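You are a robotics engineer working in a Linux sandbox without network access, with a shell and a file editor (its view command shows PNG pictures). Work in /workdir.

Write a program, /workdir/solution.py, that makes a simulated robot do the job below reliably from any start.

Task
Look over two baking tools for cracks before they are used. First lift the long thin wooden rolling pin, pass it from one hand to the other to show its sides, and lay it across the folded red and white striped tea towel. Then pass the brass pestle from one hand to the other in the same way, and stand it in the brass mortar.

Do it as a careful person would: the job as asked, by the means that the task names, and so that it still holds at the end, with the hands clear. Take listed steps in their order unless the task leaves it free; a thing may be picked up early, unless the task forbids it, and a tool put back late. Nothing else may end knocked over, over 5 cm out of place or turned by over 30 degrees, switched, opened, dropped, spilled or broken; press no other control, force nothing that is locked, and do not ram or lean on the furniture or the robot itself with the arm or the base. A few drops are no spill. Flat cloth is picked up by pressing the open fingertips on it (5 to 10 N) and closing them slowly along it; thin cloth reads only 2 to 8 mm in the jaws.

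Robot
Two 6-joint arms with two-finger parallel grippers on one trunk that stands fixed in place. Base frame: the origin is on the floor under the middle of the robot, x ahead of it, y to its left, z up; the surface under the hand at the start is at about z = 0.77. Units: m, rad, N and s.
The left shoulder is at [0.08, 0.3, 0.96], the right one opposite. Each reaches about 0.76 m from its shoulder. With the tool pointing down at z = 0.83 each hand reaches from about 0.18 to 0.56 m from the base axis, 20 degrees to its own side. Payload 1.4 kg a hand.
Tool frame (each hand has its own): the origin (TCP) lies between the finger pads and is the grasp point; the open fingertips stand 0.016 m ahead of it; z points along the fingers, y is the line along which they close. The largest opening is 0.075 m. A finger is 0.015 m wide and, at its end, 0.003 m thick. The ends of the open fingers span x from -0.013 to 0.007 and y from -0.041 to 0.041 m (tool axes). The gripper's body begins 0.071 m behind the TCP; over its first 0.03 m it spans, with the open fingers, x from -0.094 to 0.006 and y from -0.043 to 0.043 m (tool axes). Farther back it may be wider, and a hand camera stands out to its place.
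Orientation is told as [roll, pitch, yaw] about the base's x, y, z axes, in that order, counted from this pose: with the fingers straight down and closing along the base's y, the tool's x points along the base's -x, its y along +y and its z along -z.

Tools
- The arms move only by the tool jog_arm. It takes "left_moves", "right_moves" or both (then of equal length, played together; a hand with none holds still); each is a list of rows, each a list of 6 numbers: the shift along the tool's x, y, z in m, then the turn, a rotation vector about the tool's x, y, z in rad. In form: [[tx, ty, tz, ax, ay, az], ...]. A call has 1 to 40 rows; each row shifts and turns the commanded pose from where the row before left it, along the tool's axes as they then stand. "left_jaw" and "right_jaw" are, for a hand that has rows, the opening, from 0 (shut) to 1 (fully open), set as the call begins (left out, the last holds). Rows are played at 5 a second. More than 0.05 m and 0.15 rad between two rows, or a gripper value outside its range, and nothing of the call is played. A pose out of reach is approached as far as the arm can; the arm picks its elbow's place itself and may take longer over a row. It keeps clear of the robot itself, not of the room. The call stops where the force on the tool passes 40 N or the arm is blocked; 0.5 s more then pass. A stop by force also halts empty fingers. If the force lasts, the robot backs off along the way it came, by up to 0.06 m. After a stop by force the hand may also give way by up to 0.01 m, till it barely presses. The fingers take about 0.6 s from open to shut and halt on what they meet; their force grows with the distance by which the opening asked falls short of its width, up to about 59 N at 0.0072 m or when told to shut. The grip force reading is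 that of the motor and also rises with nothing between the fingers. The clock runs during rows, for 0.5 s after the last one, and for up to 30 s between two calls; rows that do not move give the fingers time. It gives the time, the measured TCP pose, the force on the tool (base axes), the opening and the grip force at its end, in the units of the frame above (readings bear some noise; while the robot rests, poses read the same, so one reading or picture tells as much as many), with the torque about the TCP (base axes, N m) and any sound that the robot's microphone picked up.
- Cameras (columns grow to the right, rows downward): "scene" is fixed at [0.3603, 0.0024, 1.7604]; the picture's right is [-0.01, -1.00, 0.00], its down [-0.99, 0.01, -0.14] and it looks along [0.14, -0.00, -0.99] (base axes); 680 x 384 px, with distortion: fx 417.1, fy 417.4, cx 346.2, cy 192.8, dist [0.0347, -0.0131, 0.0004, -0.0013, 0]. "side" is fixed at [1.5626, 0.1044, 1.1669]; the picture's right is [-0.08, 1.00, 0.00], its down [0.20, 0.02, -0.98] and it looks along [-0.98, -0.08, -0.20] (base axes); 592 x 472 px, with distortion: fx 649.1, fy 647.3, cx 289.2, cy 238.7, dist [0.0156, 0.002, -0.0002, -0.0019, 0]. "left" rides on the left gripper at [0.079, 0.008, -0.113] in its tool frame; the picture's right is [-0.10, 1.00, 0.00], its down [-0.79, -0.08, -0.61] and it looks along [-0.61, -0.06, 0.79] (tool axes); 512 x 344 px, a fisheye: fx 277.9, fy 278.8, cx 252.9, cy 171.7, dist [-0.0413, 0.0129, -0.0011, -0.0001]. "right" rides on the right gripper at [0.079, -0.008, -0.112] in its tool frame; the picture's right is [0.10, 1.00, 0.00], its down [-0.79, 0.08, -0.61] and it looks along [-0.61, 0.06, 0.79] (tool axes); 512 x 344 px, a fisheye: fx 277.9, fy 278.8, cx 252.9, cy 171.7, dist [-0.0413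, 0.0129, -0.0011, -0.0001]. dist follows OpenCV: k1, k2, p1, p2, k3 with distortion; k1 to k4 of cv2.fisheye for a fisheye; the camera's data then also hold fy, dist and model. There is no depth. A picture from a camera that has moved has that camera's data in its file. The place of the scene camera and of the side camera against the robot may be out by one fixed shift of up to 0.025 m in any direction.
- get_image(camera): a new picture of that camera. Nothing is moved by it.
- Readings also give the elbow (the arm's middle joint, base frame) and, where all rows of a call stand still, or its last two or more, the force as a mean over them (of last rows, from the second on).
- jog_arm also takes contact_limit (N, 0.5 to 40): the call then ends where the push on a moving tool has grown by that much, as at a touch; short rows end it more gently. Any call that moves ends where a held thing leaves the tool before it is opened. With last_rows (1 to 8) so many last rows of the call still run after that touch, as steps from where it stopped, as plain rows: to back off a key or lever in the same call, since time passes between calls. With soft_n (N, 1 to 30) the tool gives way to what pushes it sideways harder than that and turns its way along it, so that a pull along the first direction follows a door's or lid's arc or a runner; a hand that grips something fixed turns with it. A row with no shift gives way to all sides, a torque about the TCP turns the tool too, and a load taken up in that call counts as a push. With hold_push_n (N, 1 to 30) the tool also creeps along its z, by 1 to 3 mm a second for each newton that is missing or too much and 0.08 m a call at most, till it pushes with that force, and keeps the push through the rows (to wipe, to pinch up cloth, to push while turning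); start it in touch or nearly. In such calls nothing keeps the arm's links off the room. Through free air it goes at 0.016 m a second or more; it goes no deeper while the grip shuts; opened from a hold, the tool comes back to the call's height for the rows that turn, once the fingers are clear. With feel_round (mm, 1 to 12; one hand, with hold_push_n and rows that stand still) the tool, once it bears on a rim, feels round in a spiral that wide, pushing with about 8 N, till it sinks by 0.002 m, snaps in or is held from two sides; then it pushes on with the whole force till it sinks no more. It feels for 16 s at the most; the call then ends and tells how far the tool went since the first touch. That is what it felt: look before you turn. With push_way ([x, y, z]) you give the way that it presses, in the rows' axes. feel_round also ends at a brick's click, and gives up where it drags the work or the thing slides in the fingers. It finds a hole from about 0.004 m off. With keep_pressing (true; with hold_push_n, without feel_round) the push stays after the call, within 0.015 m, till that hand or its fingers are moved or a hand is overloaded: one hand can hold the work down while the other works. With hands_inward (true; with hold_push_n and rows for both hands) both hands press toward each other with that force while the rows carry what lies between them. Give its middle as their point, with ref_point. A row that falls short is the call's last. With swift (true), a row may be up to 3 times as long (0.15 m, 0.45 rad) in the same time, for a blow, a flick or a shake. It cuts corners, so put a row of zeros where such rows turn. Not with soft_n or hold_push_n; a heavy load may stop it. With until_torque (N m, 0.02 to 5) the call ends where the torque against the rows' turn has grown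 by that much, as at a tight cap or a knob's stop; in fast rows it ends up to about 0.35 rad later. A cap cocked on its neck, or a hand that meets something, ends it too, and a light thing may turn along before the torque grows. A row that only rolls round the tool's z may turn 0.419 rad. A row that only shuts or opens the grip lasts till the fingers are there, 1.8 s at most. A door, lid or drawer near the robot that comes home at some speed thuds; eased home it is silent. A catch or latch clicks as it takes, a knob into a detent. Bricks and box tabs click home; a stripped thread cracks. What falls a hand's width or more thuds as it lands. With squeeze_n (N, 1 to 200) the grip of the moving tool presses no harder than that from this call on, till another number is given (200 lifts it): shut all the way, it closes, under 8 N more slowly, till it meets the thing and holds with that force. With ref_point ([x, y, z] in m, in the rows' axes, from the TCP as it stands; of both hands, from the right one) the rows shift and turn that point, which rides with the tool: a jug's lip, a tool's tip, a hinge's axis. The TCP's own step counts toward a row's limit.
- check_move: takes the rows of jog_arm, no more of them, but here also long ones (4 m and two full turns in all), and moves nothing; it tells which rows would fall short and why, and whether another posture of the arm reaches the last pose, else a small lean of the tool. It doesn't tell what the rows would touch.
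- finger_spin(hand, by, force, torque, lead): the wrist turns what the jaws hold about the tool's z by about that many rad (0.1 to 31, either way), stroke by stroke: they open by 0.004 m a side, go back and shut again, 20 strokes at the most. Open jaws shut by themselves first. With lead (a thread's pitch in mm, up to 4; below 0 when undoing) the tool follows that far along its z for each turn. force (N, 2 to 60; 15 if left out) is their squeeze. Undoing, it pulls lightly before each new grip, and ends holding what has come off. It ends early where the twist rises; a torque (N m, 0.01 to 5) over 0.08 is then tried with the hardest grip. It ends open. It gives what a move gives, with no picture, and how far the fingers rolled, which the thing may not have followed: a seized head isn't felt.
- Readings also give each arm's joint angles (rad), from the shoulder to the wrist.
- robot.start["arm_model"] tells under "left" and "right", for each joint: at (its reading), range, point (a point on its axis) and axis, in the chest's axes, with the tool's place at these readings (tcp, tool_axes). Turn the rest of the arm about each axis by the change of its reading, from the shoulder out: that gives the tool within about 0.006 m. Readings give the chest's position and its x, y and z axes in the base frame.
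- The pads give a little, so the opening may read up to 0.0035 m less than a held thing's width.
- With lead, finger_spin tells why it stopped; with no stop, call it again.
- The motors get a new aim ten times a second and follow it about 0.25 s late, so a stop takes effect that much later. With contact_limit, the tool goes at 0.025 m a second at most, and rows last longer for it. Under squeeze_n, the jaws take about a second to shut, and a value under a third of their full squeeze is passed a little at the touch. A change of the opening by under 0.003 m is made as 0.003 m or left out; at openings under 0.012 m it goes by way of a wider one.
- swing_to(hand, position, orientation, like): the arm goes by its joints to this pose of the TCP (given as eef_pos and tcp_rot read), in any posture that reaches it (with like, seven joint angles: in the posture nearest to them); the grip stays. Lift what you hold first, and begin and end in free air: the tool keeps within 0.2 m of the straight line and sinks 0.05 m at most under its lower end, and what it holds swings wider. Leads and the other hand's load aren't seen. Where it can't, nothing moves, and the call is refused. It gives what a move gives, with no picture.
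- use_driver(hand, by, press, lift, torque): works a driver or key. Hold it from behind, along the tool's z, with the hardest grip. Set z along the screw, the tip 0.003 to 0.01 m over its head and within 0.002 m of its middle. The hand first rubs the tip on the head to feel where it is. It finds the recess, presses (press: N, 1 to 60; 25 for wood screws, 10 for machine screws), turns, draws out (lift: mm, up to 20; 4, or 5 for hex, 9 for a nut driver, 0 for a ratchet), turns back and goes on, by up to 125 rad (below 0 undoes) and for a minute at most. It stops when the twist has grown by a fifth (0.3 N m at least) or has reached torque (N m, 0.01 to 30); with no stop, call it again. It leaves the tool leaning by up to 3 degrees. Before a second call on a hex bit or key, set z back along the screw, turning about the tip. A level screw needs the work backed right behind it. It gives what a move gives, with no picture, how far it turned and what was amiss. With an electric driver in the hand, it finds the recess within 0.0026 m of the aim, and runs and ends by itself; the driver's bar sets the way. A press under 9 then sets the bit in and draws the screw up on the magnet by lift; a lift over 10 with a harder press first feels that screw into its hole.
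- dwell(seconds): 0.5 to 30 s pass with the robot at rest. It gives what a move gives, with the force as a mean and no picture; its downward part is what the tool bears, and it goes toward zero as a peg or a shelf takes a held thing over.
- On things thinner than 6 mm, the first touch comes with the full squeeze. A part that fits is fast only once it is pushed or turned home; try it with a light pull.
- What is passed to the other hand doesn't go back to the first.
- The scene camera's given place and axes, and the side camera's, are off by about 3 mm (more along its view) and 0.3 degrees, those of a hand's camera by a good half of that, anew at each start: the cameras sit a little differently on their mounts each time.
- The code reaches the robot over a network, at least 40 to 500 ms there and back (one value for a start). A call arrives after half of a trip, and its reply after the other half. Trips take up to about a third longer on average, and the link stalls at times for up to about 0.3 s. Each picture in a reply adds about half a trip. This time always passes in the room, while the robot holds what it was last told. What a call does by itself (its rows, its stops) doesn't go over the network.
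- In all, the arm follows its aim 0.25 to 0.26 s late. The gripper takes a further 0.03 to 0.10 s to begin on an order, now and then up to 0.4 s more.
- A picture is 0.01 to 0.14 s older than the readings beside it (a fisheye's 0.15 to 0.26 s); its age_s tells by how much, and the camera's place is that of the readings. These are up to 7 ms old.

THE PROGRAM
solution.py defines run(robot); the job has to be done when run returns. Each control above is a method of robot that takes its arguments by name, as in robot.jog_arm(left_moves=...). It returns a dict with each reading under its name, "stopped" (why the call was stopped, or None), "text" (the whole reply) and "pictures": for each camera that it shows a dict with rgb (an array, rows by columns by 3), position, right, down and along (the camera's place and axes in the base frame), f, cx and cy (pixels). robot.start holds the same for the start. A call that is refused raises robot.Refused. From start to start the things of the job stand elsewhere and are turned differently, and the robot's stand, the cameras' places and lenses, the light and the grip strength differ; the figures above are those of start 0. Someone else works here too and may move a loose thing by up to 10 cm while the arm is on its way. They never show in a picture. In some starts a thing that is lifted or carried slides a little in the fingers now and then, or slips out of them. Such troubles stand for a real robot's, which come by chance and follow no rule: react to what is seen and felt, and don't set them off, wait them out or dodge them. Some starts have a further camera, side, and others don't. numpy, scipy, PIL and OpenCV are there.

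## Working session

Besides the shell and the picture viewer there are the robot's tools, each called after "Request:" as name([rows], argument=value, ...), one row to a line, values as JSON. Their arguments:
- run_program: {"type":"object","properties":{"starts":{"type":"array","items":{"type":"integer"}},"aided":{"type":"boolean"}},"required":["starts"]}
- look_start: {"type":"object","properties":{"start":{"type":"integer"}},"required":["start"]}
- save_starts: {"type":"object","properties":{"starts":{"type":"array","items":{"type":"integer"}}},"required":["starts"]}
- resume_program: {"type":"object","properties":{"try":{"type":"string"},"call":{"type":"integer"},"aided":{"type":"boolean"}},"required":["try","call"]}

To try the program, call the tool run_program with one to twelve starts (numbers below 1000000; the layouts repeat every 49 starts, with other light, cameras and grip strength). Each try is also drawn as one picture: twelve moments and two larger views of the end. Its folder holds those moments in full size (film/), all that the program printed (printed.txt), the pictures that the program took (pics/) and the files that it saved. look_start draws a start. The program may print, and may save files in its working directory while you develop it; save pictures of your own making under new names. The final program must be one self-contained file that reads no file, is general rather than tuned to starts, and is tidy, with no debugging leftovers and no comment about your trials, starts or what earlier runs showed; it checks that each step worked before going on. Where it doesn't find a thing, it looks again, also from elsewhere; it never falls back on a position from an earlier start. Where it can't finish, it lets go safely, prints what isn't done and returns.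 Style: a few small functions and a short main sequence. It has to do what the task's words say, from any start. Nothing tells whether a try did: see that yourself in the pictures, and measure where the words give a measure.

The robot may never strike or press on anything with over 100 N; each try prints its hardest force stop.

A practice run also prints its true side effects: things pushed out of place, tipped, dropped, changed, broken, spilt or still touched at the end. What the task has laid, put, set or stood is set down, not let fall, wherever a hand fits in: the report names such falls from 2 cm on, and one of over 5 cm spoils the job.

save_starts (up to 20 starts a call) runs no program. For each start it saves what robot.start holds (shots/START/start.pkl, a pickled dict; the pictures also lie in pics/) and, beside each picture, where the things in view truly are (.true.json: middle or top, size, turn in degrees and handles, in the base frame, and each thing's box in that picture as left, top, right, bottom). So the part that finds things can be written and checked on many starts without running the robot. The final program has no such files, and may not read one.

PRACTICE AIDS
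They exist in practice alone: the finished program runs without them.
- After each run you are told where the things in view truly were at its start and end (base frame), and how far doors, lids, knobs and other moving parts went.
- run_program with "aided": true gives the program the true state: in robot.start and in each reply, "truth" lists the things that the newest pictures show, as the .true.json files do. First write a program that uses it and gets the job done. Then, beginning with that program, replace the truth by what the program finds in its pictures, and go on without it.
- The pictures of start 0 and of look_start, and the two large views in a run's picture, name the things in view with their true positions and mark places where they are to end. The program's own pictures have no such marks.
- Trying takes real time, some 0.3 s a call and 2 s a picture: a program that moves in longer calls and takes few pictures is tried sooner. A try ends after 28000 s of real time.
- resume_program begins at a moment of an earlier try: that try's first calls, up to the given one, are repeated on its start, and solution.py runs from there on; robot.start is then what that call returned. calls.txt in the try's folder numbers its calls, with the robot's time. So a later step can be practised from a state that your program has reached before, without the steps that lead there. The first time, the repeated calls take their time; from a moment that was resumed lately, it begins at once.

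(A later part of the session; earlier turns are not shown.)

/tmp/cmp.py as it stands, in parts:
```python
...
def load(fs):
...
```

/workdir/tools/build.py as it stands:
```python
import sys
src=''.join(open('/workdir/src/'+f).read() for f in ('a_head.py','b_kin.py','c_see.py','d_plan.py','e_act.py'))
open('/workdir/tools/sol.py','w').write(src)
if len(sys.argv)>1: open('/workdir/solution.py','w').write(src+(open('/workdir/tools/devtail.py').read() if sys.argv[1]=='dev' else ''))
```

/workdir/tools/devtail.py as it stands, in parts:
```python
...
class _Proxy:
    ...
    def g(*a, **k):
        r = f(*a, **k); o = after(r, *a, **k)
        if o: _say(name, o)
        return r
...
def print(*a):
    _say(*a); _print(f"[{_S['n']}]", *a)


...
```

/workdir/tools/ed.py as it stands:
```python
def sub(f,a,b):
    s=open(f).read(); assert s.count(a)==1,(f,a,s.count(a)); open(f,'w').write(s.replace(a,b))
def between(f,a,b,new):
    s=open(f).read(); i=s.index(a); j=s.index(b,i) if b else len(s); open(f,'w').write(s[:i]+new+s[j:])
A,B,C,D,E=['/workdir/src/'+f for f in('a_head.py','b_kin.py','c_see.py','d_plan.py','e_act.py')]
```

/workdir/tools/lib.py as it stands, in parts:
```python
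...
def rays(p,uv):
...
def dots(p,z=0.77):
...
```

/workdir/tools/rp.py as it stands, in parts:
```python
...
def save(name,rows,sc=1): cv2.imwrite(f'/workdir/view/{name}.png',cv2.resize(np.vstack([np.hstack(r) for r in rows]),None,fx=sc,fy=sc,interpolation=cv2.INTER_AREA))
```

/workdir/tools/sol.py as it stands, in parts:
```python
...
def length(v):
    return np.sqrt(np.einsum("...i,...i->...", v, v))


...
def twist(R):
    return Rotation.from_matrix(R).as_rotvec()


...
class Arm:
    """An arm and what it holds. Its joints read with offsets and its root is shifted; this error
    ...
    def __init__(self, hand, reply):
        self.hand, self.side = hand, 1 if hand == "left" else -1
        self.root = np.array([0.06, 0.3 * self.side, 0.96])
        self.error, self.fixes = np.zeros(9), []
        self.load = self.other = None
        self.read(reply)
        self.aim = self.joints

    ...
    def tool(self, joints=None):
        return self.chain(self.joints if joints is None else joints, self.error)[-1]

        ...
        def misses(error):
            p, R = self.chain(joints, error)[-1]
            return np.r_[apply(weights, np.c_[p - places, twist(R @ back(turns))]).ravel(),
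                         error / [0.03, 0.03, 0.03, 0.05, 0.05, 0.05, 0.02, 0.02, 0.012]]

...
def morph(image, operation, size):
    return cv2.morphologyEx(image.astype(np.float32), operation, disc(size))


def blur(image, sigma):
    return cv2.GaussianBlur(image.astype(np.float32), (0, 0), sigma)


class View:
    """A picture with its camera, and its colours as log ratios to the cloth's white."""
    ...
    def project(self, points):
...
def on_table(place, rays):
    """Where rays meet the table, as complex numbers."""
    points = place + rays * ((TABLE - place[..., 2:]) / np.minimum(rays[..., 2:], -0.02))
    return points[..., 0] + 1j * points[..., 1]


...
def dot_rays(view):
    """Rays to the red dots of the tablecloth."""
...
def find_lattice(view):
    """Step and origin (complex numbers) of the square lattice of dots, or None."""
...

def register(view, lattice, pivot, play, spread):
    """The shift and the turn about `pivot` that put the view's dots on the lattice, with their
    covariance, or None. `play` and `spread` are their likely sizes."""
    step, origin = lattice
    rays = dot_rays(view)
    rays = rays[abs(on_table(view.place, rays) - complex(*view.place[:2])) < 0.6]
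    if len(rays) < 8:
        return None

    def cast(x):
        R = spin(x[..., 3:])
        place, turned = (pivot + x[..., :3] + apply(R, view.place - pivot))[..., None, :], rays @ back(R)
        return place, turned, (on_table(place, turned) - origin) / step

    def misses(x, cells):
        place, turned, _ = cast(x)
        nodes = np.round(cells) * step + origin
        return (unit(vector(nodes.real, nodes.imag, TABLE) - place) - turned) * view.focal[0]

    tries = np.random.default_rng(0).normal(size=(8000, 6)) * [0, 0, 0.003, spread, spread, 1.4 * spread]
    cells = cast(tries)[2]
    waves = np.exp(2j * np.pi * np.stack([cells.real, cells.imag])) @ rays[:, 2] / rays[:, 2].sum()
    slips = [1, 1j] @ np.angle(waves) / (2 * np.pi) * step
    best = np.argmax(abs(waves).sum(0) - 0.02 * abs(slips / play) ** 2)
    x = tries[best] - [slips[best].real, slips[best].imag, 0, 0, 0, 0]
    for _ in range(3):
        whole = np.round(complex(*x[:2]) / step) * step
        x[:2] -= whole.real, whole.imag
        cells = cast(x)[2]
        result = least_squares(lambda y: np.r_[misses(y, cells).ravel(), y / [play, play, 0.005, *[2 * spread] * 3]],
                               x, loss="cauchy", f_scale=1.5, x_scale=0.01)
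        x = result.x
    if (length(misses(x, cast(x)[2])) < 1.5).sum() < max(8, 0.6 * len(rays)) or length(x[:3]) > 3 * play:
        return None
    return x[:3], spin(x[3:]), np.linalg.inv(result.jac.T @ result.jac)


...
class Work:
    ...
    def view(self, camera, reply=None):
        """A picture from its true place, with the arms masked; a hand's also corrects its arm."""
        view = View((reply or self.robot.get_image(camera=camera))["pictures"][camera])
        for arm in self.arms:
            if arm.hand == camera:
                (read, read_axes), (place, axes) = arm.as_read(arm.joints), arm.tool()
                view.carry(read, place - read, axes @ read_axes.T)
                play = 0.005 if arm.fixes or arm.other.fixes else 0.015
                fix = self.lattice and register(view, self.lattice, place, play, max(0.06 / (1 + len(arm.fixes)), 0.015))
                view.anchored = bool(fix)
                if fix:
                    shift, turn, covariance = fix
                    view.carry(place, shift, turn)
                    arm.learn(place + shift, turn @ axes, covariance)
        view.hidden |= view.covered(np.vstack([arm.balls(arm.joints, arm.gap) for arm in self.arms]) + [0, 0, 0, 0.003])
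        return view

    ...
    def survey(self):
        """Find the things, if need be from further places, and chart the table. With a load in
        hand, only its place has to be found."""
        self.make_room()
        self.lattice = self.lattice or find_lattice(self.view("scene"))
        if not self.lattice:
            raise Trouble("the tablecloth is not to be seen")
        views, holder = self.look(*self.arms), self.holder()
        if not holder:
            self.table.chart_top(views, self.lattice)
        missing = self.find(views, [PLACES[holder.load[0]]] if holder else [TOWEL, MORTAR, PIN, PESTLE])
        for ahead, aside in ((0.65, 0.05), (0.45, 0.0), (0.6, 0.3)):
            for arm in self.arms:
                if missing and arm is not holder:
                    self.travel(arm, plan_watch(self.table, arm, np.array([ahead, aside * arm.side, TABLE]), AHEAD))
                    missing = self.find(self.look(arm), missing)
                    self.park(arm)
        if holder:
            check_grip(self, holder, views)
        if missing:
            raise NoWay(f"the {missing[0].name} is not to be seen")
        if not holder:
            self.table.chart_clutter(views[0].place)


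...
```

View /workdir/runs/020_start1993/film.png

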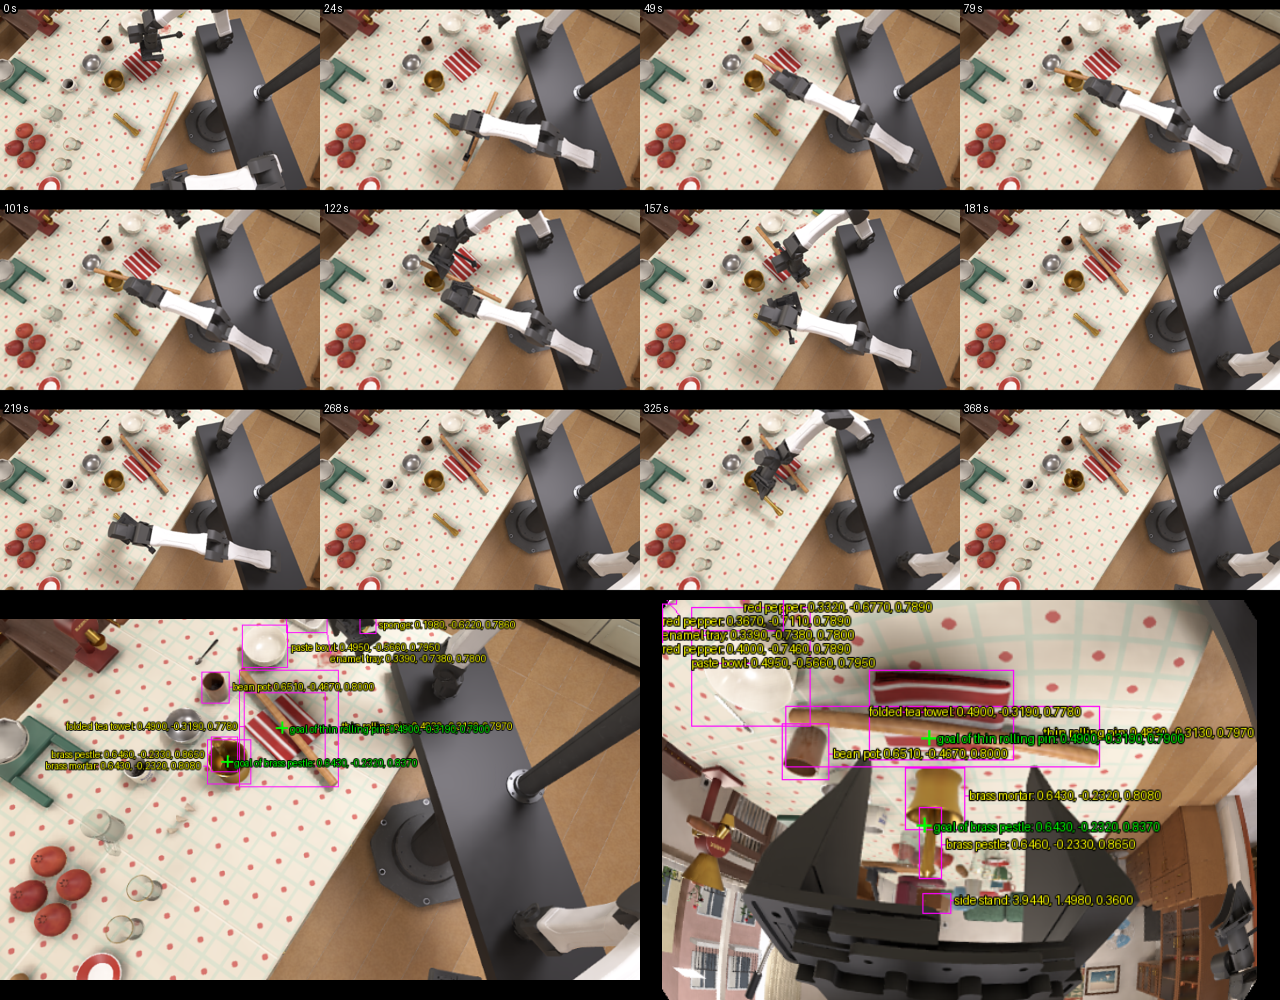

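```bash
cd /workdir && export OMP_NUM_THREADS=1 && head -4 runs/020_start1993/dev.txt | cut -c1-200; grep register runs/020_start1993/dev.txt | tail -22 | cut -c1-100; python - <<'E'
import sys; sys.path.insert(0,'tools')
from rp import *
import sol,sol_old
log=pickle.load(open('runs/020_start1993/log.pkl','rb')); st=log[0]['reply']
lat=find_lattice(View(st['pictures']['scene'])); ims=[]
for e in [log[0]]+[e for e in log[1:] if e['kind']=='pic' and e['args']['camera']=='left'][:8]:
    r=e['reply']; v=View(r['pictures']['left']); a=Arm('left',st)
    if 'joints' in e: a.joints=e['joints'][0]
    p=a.tool()[0]; rays=dot_rays(v); near=rays[abs(on_table(v.place,rays)-complex(*v.place[:2]))<0.6]
    f=lambda g:'none' if g is None else f"{g[0]*1000}{np.degrees(twist(g[1]))}"
    print(e.get('n',0),len(near),f(register(v,lat,p,0.015,0.06)),f(sol_old.register(v,lat,p,0.06)))
    im=r['pictures']['left']['rgb'][...,::-1].copy()
    for u in v.project(v.place+near): cv2.circle(im,tuple(int(x) for x in u),3,(0,255,0),1)
    ims.append(im)
save('out',[ims[:3],ims[3:6]],0.85)
E
```

```text
[  0   0.0] register none
[  0   0.0] register [ 9.6 -1.   2.1][ 0.8 -3.9 -2.4]
[  1   3.3] slide left miss[ 1.5 -0.2  2.9][-0.  -0.3 -0. ] F[-0.4  0.2 -2.5]
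[  1   3.3] plan_route left to[309. 399. 972.] worst0.1
[ 66 156.4] register [-0.5 -1.2 -0.4][ 0.  -0.1  0.1]
[ 67 156.4] register none
[ 71 165.5] register none
[ 77 180.2] register none
[ 78 180.2] register [-0.6  1.   1. ][ 0.3 -0.2  0.1]
[ 81 189.9] register none
[ 90 208.9] register none
[ 91 208.9] register [-0.8 -0.9  0.1][ 0.2 -0.1 -0.1]
[ 94 218.7] register none
[103 237.5] register none
[104 237.5] register [-0.5 -0.2 -0.1][ 0.1 -0.2 -0.1]
[107 248.6] register none
[116 267.4] register [ 7.8  4.4 -4.2][-2.1  6.   4. ]
[117 267.4] register [-0.5 -0.3  0. ][ 0.1 -0.1 -0. ]
[120 280.1] register [-2.7 -3.9  2.5][0.3 0.1 0.3]
[130 305.2] register [-3.3  2.  -2.8][ 0.4  0.5 -0. ]
[131 305.2] register [0.9 0.8 0.3][-0.4  0.2 -0.4]
[142 337.4] register none
[143 337.4] register [-0.2  0.8  0.9][-0.1 -0.3 -0. ]
[150 351.4] register [-1.   0.4 -0.2][ 0.  -0.1  0.1]
[156 366.5] register none
[157 366.5] register [-0.1  0.2 -0.3][ 0.4 -0.3  0.2]
0 14 none none
5 6 none none
9 20 [12.9 15.5 -0.3][4.7 3.8 4.3] [12.9 15.5 -0.3][4.7 3.8 4.3]
20 17 [ 15.2  12.8 -12.3][5.1 5.6 4.3] [ 15.2  12.9 -12.4][5.1 5.5 4.3]
29 17 [ 15.2  12.7 -12.3][5.1 5.6 4.3] [ 15.2  12.8 -12.4][5.1 5.5 4.3]
34 12 [ 13.4   7.9 -15.9][3.5 6.1 4. ] [ 13.4   7.9 -16. ][3.5 6.1 4. ]
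44 13 [ 13.6   8.1 -15.5][3.6 6.2 4. ] [ 13.6   8.1 -15.6][3.6 6.2 4. ]
49 5 none none
62 23 [  9.1  14.1 -10. ][4.4 6.5 3.9] [  9.1  14.2 -10.1][4.4 6.5 3.9]
```

View /workdir/view/out.png

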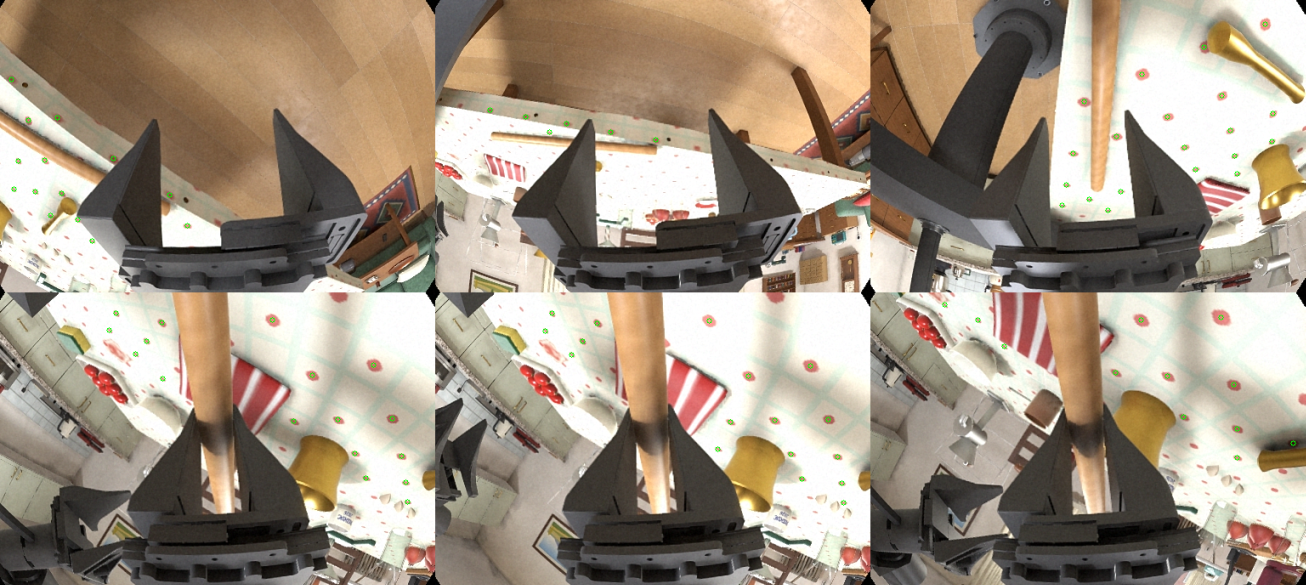

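```bash
cd /workdir && export OMP_NUM_THREADS=1 && python - <<'E'
import sys; sys.path.insert(0,'tools')
from rp import *
np.set_printoptions(precision=2)
log=pickle.load(open('runs/020_start1993/log.pkl','rb'))
for n in (9,20):
    e=[x for x in log if x.get('n')==n][0]; view=View(e['reply']['pictures']['left'])
    bump = morph(blur(view.red - 0.6 * np.maximum(view.yellow, 0), 0.5), cv2.MORPH_TOPHAT, 41)
    count, labels, boxes, _ = cv2.connectedComponentsWithStats((bump > 0.25).astype(np.uint8))
    for label, (x, y, w, h, area) in enumerate(boxes):
        if label==0 or area<60: continue
        box = np.s_[y:y + h, x:x + w]
        rays = view.sight[box][labels[box] == label] @ view.axes.T
        points = on_table(view.place, rays)
        print(n,x,y,w,h,area,'max',bump[box].max().round(2),4000 * np.sqrt(abs(np.linalg.eigvalsh(np.cov(points.real, points.imag)))))
E
```

```text
9 459 22 12 14 131 max 0.54 [14.46 16.46]
9 387 48 12 15 125 max 0.63 [10.33 17.24]
9 312 81 16 13 155 max 0.53 [13.83 14.74]
9 408 108 11 10 85 max 0.51 [14.11 15.82]
9 244 115 16 11 124 max 0.55 [13.13 14.96]
9 344 133 13 9 80 max 0.51 [13.02 15.22]
9 284 157 12 8 79 max 0.55 [13.93 15.54]
9 393 210 53 18 318 max 1.01 [ 22.69 292.93]
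9 384 215 56 21 406 max 0.87 [ 32.61 320.28]
9 391 231 35 12 209 max 0.65 [ 29.63 223.05]
9 396 242 17 9 96 max 0.72 [ 29.6  137.33]
9 413 322 34 17 310 max 0.74 [  37.04 1202.47]
20 388 0 21 12 197 max 0.58 [10.32 15.67]
20 313 26 16 14 170 max 0.55 [14.86 16.68]
20 186 31 10 10 63 max 0.6 [15.37 20.36]
20 122 58 23 21 142 max 0.52 [53.2 78.4]
20 205 67 10 51 137 max 0.62 [ 15.48 210.16]
20 273 77 27 57 924 max 1.18 [ 29.82 179.72]
20 432 79 17 14 194 max 0.59 [15.75 17.29]
20 98 85 53 47 1010 max 1.35 [289.56 724.55]
20 360 92 15 12 139 max 0.61 [16.5  19.83]
20 284 94 47 69 1446 max 1.17 [ 38.37 275.51]
20 219 104 8 23 106 max 0.73 [ 17.22 124.73]
20 300 113 43 55 331 max 1.0 [  9.02 292.43]
20 455 144 14 10 120 max 0.65 [16.51 20.81]
20 392 146 13 9 90 max 0.6 [17.67 22.07]
20 341 148 11 8 63 max 0.62 [17.71 25.86]
20 91 159 32 29 332 max 0.76 [  42.34 1110.32]
20 467 190 11 7 65 max 0.56 [17.91 21.3 ]
20 285 277 17 12 88 max 0.46 [ 30.11 505.77]
20 477 298 35 35 697 max 0.77 [ 313.12 1576.99]
```

```bash
cd /workdir && export OMP_NUM_THREADS=1 && python - <<'E'
import cv2
a=cv2.imread('view/out.png'); cv2.imwrite('view/z.png',cv2.resize(a[:292,870:],None,fx=2,fy=2))
E
```

```text
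(no output)
```

View /workdir/view/z.png

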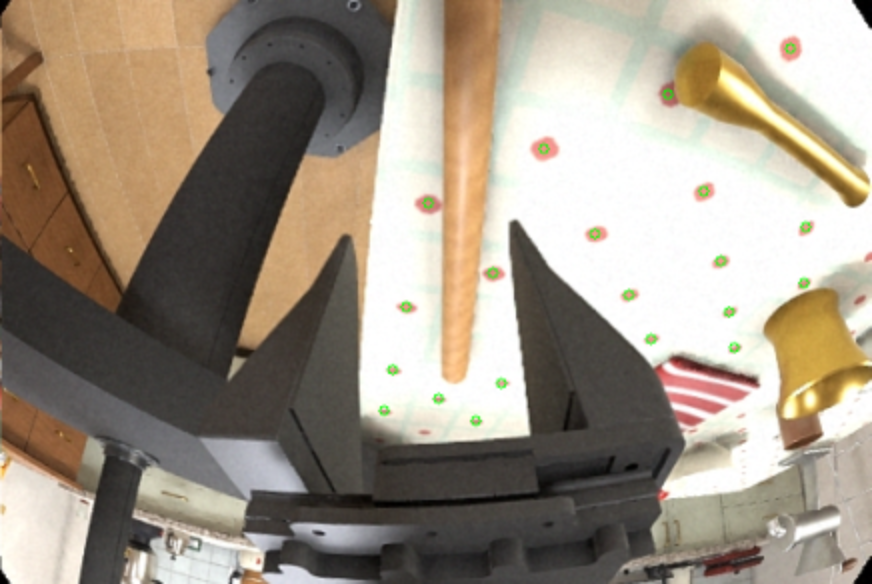

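```bash
cd /workdir && export OMP_NUM_THREADS=1 && PYTHONPATH=tools python - <<'E'
from ed import *
sub(C,'''def register(view, lattice, pivot, play, spread):
    """The shift and the turn about `pivot` that put the view's dots on the lattice, with their
    covariance, or None. `play` and `spread` are their likely sizes."""''','''def register(view, lattice, pivot, play):
    """The shift and the turn about `pivot` that put the view's dots on the lattice, with their
    covariance, or None. `play` is the shift's likely size; a large one needs many dots."""''')
sub(C,"[0, 0, 0.003, spread, spread, 1.4 * spread]","[0, 0, 0.4, 4, 4, 5.5] * play")
sub(C,"y / [play, play, 0.005, *[2 * spread] * 3]]","y / play / [1, 1, 0.7, 8, 8, 8]]")
sub(C,"""    if (length(misses(x, cast(x)[2])) < 1.5).sum() < max(8, 0.6 * len(rays)) or length(x[:3]) > 3 * play:""",
"""    if (length(misses(x, cast(x)[2])) < 1.5).sum() < max(8, 0.6 * len(rays), length(x[:3]) / 0.0015):""")
sub(E,"""                play = 0.005 if arm.fixes or arm.other.fixes else 0.015
                fix = self.lattice and register(view, self.lattice, place, play, max(0.06 / (1 + len(arm.fixes)), 0.015))
                view.anchored = bool(fix)
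""","""                fix = self.lattice and register(view, self.lattice, place, arm.play)
                view.anchored, arm.play = bool(fix), np.clip(arm.play * (0.45 if fix else 1.3), 0.004, 0.015)
""")
sub(B,"self.error, self.fixes = np.zeros(9), []","self.error, self.fixes, self.play = np.zeros(9), [], 0.015")
sub(E,"if missing and arm is not holder:","if (missing or not arm.fixes) and arm is not holder:")
sub(E,'''"""Find the things, if need be from further places, and chart the table. With a load in
        hand, only its place has to be found."""''','''"""Find the things and each hand's true place, if need be from further places, and chart
        the table. With a load in hand, only its place has to be found."""''')
E
python tools/build.py;  (python tools/t_reg2.py sol_old '01[6-9]*' '020*' & python tools/t_reg2.py sol '01[6-9]*' '020*'; wait); python - <<'E'
import pickle,sys; sys.path.insert(0,'tools')
from sol import *
np.set_printoptions(precision=1,suppress=True,linewidth=200)
a,b=[pickle.load(open(f'/tmp/reg_{m}.pkl','rb')) for m in ('sol_old','sol')]
f=lambda g:'none' if g is None else f"{g[0]*1000}{np.degrees(twist(g[1]))}"
for x,y in zip(a,b):
    if (x[4] is None)!=(y[4] is None) or (y[4] and y[1]>0 and length(y[4][0])>0.0105) : print(*x[:4],y[3],f(x[4]),'->',f(y[4]))
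print(np.bincount([y[3] for y in b if y[4] is None]))
E
```

```text
sol 815 none 115 none with>=20 dots 0 start none 14
700 [ 2.4  5.8  7.8 13.5 28.1] [0.5 1.1 1.4 3.2 7.4]
466 [ 1.9  4.9  5.9  9.6 28.1] [0.5 0.9 1.  1.6 4.9]
sol_old 815 none 105 none with>=20 dots 1 start none 3
710 [ 2.8  7.2 10.  20.  34.5] [0.5 1.1 1.4 2.1 7.4]
465 [ 2.   5.1  6.   9.8 12.5] [0.4 0.9 1.  1.4 1.7]
016_start1159 20 1 18 18 [ 7.2 -7.  -7.3][-1.7 -0.1 -0.2] -> [ 6.8 -6.7 -7.3][-1.9 -0.3 -0.2]
016_start1210 0 0 11 11 [ 8.7 13.8  1.5][-3.3 -0.6  1.7] -> none
016_start1210 5 0 12 13 [-1.8 11.1 24.2][0.8 1.8 0.2] -> none
016_start1210 9 0 22 22 [ 5.1 -9.2 -6. ][0.4 0.4 0.8] -> [-0.2 11.  -4.5][-2.7  1.2  2. ]
016_start1261 6 1 15 15 none -> [-10.7   7.7   2.7][ 0.1  0.  -1.2]
016_start1261 14 1 17 17 none -> [-4.4  2.6  0.2][-0.2 -0.4 -0.5]
016_start1312 0 0 14 14 [19.1 18.3 -0.4][-0.   0.6  0.7] -> none
017_start12 5 0 11 11 none -> [5.5 7.1 0.7][-1.   1.1 -1.3]
017_start18 0 0 18 18 [-24.    3.1   5.4][-0.4  0.6 -3.6] -> none
017_start18 5 0 9 9 [-10.9  20.1   7.9][-0.3 -0.9  0.2] -> none
017_start18 42 0 10 10 [-8.   6.7  5.9][-0.3 -0.8 -0. ] -> none
017_start18 52 0 10 10 [-5.1  4.5  1.4][-0.2 -0.4 -0. ] -> none
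017_start18 57 0 11 11 [-4.2  2.7  1. ][-0.2 -0.3 -0. ] -> none
017_start18 93 0 10 10 [-3.8  3.6  0.6][-0.2 -0.4  0. ] -> none
017_start18 98 0 10 10 [-3.7  2.9  0.2][-0.2 -0.4  0. ] -> none
017_start18 103 0 10 10 [-3.   3.   0.1][-0.3 -0.3 -0. ] -> none
018_start61 5 0 14 14 none -> [1.8 4.3 0.9][-0.4  0.3 -1.1]
019_start1471 0 0 16 16 [22.  -4.4  1. ][ 2.1  1.2 -2.2] -> none
019_start1471 9 0 23 19 [ 0.9  5.5 -0.4][1.4 0.4 0.5] -> [  7.7  19.9 -13. ][ 3.4 -0.1 -1.6]
019_start1474 6 1 12 12 [-34.1  -4.1   4. ][-3.  -2.2 -1.1] -> none
019_start1476 0 0 15 15 [-3.7 18.  -1.2][-0.8  3.6  1.4] -> none
019_start1476 9 0 28 29 [-10.9  -0.2  -1.5][1.  0.5 0.8] -> [  5.4  20.7 -18.2][2.2 3.9 1.9]
019_start1483 80 1 15 15 none -> [-10.8   5.4   0.8][ 0.6 -1.5 -1.1]
019_start1484 6 1 17 17 [-13.8  10.6   4.7][-1.7 -0.8 -1.4] -> [-13.3   8.7   2.6][-1.4 -1.  -1.2]
019_start1485 0 0 14 14 [-9.1 25.  -2.8][ 0.4  3.2 -1.4] -> none
019_start1485 9 0 28 27 [-3.3  5.5  0.6][1.1 0.3 0.3] -> [  0.4  16.7 -10.6][ 3.7  2.9 -0.8]
019_start1485 16 0 11 11 [17.2  7.8  1.2][-1.1  0.5 -2.4] -> none
019_start1490 5 0 11 11 [-9.7 18.7 11.9][-0.5 -0.2  0.4] -> none
019_start1495 0 0 20 20 [-21.6  -4.8   4.1][ 2.4  0.3 -2.3] -> none
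019_start1495 5 0 19 17 [ 6.4 10.6 -1.6][-0.9  0.3 -1.3] -> none
019_start1495 9 0 22 21 [ 9.8  2.8 -0.7][ 0.1 -0.1  0.7] -> [ 7.6 -7.   5.8][ 2.  -1.  -2.1]
019_start1518 0 0 16 16 [ 4.8 25.8  1.7][-0.4  0.1 -0.7] -> none
020_start1518 0 0 16 16 [ 4.8 25.8  1.7][-0.4  0.1 -0.7] -> none
020_start1983 5 0 15 15 [-6.2 10.4 13.1][-0.1  0.6  0.3] -> none
020_start1983 9 0 23 23 [-1.6  1.3 -1.9][ 0.3 -0.1  0.1] -> [-12.7   1.1  -0.2][0.8 0.1 0.3]
020_start1989 0 0 17 17 [-11.3  14.6   1.5][-0.  -2.2 -2.8] -> none
020_start1989 5 0 12 12 [-8.4 14.6 16.2][1.1 0.3 0.6] -> none
020_start1989 9 0 19 19 [ 4.  -1.4 -3.3][-0.7  0.5  0.3] -> [ -8.5 -18.1   4.8][-0.4 -1.9 -1.8]
020_start1989 42 0 14 12 [ 7.3 -1.8 -3.1][ 0.3  0.3 -1.5] -> none
020_start1989 78 0 14 14 [-5.8  9.3  7.2][ 0.3 -0.1  0. ] -> none
020_start1991 43 0 11 11 none -> [4.  4.1 1. ][-0.9 -0.7 -0.9]
020_start1993 9 0 20 20 [12.9 15.5 -0.3][4.7 3.8 4.3] -> [ 8.3 22.8 -6.5][4.7 3.8 4.3]
020_start1993 20 0 20 20 [-10.1   3.1  -2.9][ 0.6  0.9 -0.5] -> [-10.1   3.1  -2.9][ 0.6  0.9 -0.5]
020_start2000 61 0 22 22 none -> [-12.8   1.3 -13.3][ 0.5  2.3 -0.1]
020_start2002 0 0 16 16 [22.3  1.7  3.4][-2.1  0.2  0.8] -> none
020_start2002 5 0 10 11 [-12.4  13.5  10.6][-0.4 -0.1  0.3] -> none
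020_start2002 9 0 27 27 [11.8 -1.  -4.2][0.6 0.1 0.4] -> [-1.5  9.8 -4.8][-0.7  1.3  1.5]
[44  0  0  0  0  1  4 15  9  9 10  9  8  1  5  5  4  3  1  0  1]
```

```bash
cd /workdir && export OMP_NUM_THREADS=1 && PYTHONPATH=tools python - <<'E'
from ed import *
sub(C,"length(x[:3]) / 0.0015):","6.5 * length(x[:3]) / play):")
sub(E,"np.clip(arm.play * (0.45 if fix else 1.3), 0.004, 0.015)","np.clip(arm.play * (0.5 if fix else 1.3), 0.005, 0.015)")
sub(C,"[0, 0, 0.4, 4, 4, 5.5] * play","[0, 0, 0.4, 3.5, 3.5, 5] * play")
E
python tools/build.py; python tools/t_reg2.py sol '01[6-9]*' '020*'; python - <<'E'
import pickle,sys; sys.path.insert(0,'tools')
from sol import *
np.set_printoptions(precision=1,suppress=True,linewidth=200)
a,b=[pickle.load(open(f'/tmp/reg_{m}.pkl','rb')) for m in ('sol_old','sol')]
f=lambda g:'none' if g is None else f"{g[0]*1000}{np.degrees(twist(g[1]))}"
for x,y in zip(a,b):
    if (y[4] is None and y[3]>13) or (y[4] and y[1]>0 and length(y[4][0])>0.0115) : print(*x[:4],y[3],f(x[4]),'->',f(y[4]))
print(np.bincount([y[3] for y in b if y[4] is None]))
E
```

```text
sol 815 none 124 none with>=20 dots 0 start none 5
691 [ 2.4  5.7  7.4 11.  25.1] [0.5 1.1 1.2 1.9 7.4]
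465 [ 1.9  4.8  5.6  9.2 19.8] [0.5 0.9 1.  1.4 4.8]
016_start1057 104 0 17 17 none -> none
016_start1108 0 0 15 15 none -> none
016_start1159 20 1 18 18 [ 7.2 -7.  -7.3][-1.7 -0.1 -0.2] -> [ 6.9 -6.7 -7.3][-1.9 -0.3 -0.2]
016_start1210 61 0 14 14 none -> none
016_start1210 99 0 14 14 none -> none
016_start1261 6 1 15 15 none -> none
016_start1261 14 1 17 17 none -> none
016_start1312 0 0 14 14 [19.1 18.3 -0.4][-0.   0.6  0.7] -> none
018_start61 5 0 14 14 none -> none
019_start1474 0 1 16 15 none -> none
019_start1483 80 1 15 15 none -> none
019_start1484 6 1 17 17 [-13.8  10.6   4.7][-1.7 -0.8 -1.4] -> none
019_start1484 51 1 21 21 [-7.1  6.7  4.4][-0.5 -0.8 -1. ] -> [-8.8  6.8  3.3][-0.2 -1.1 -1. ]
019_start1485 0 0 14 14 [-9.1 25.  -2.8][ 0.4  3.2 -1.4] -> none
019_start1485 9 0 28 27 [-3.3  5.5  0.6][1.1 0.3 0.3] -> [  0.4  16.7 -10.6][ 3.7  2.9 -0.8]
020_start1963 43 0 17 17 [10.8  7.   7.2][-0.2 -0.1 -1.3] -> none
020_start1983 5 0 15 15 [-6.2 10.4 13.1][-0.1  0.6  0.3] -> none
020_start1983 9 0 23 23 [-1.6  1.3 -1.9][ 0.3 -0.1  0.1] -> [-12.7   1.1  -0.2][0.8 0.1 0.3]
020_start1989 78 0 14 14 [-5.8  9.3  7.2][ 0.3 -0.1  0. ] -> none
020_start1993 0 0 14 14 none -> none
020_start1993 9 0 20 20 [12.9 15.5 -0.3][4.7 3.8 4.3] -> [ 8.3 22.8 -6.5][4.7 3.8 4.3]
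020_start2000 61 0 22 22 none -> [-12.8   1.3 -13.3][ 0.5  2.3 -0.1]
[44  0  0  0  0  1  4 14 10  9 11  9 11  0  7  5  0  4]
```

```bash
cd /workdir && export OMP_NUM_THREADS=1 && python tools/build.py dev
```

```text
(no output)
```

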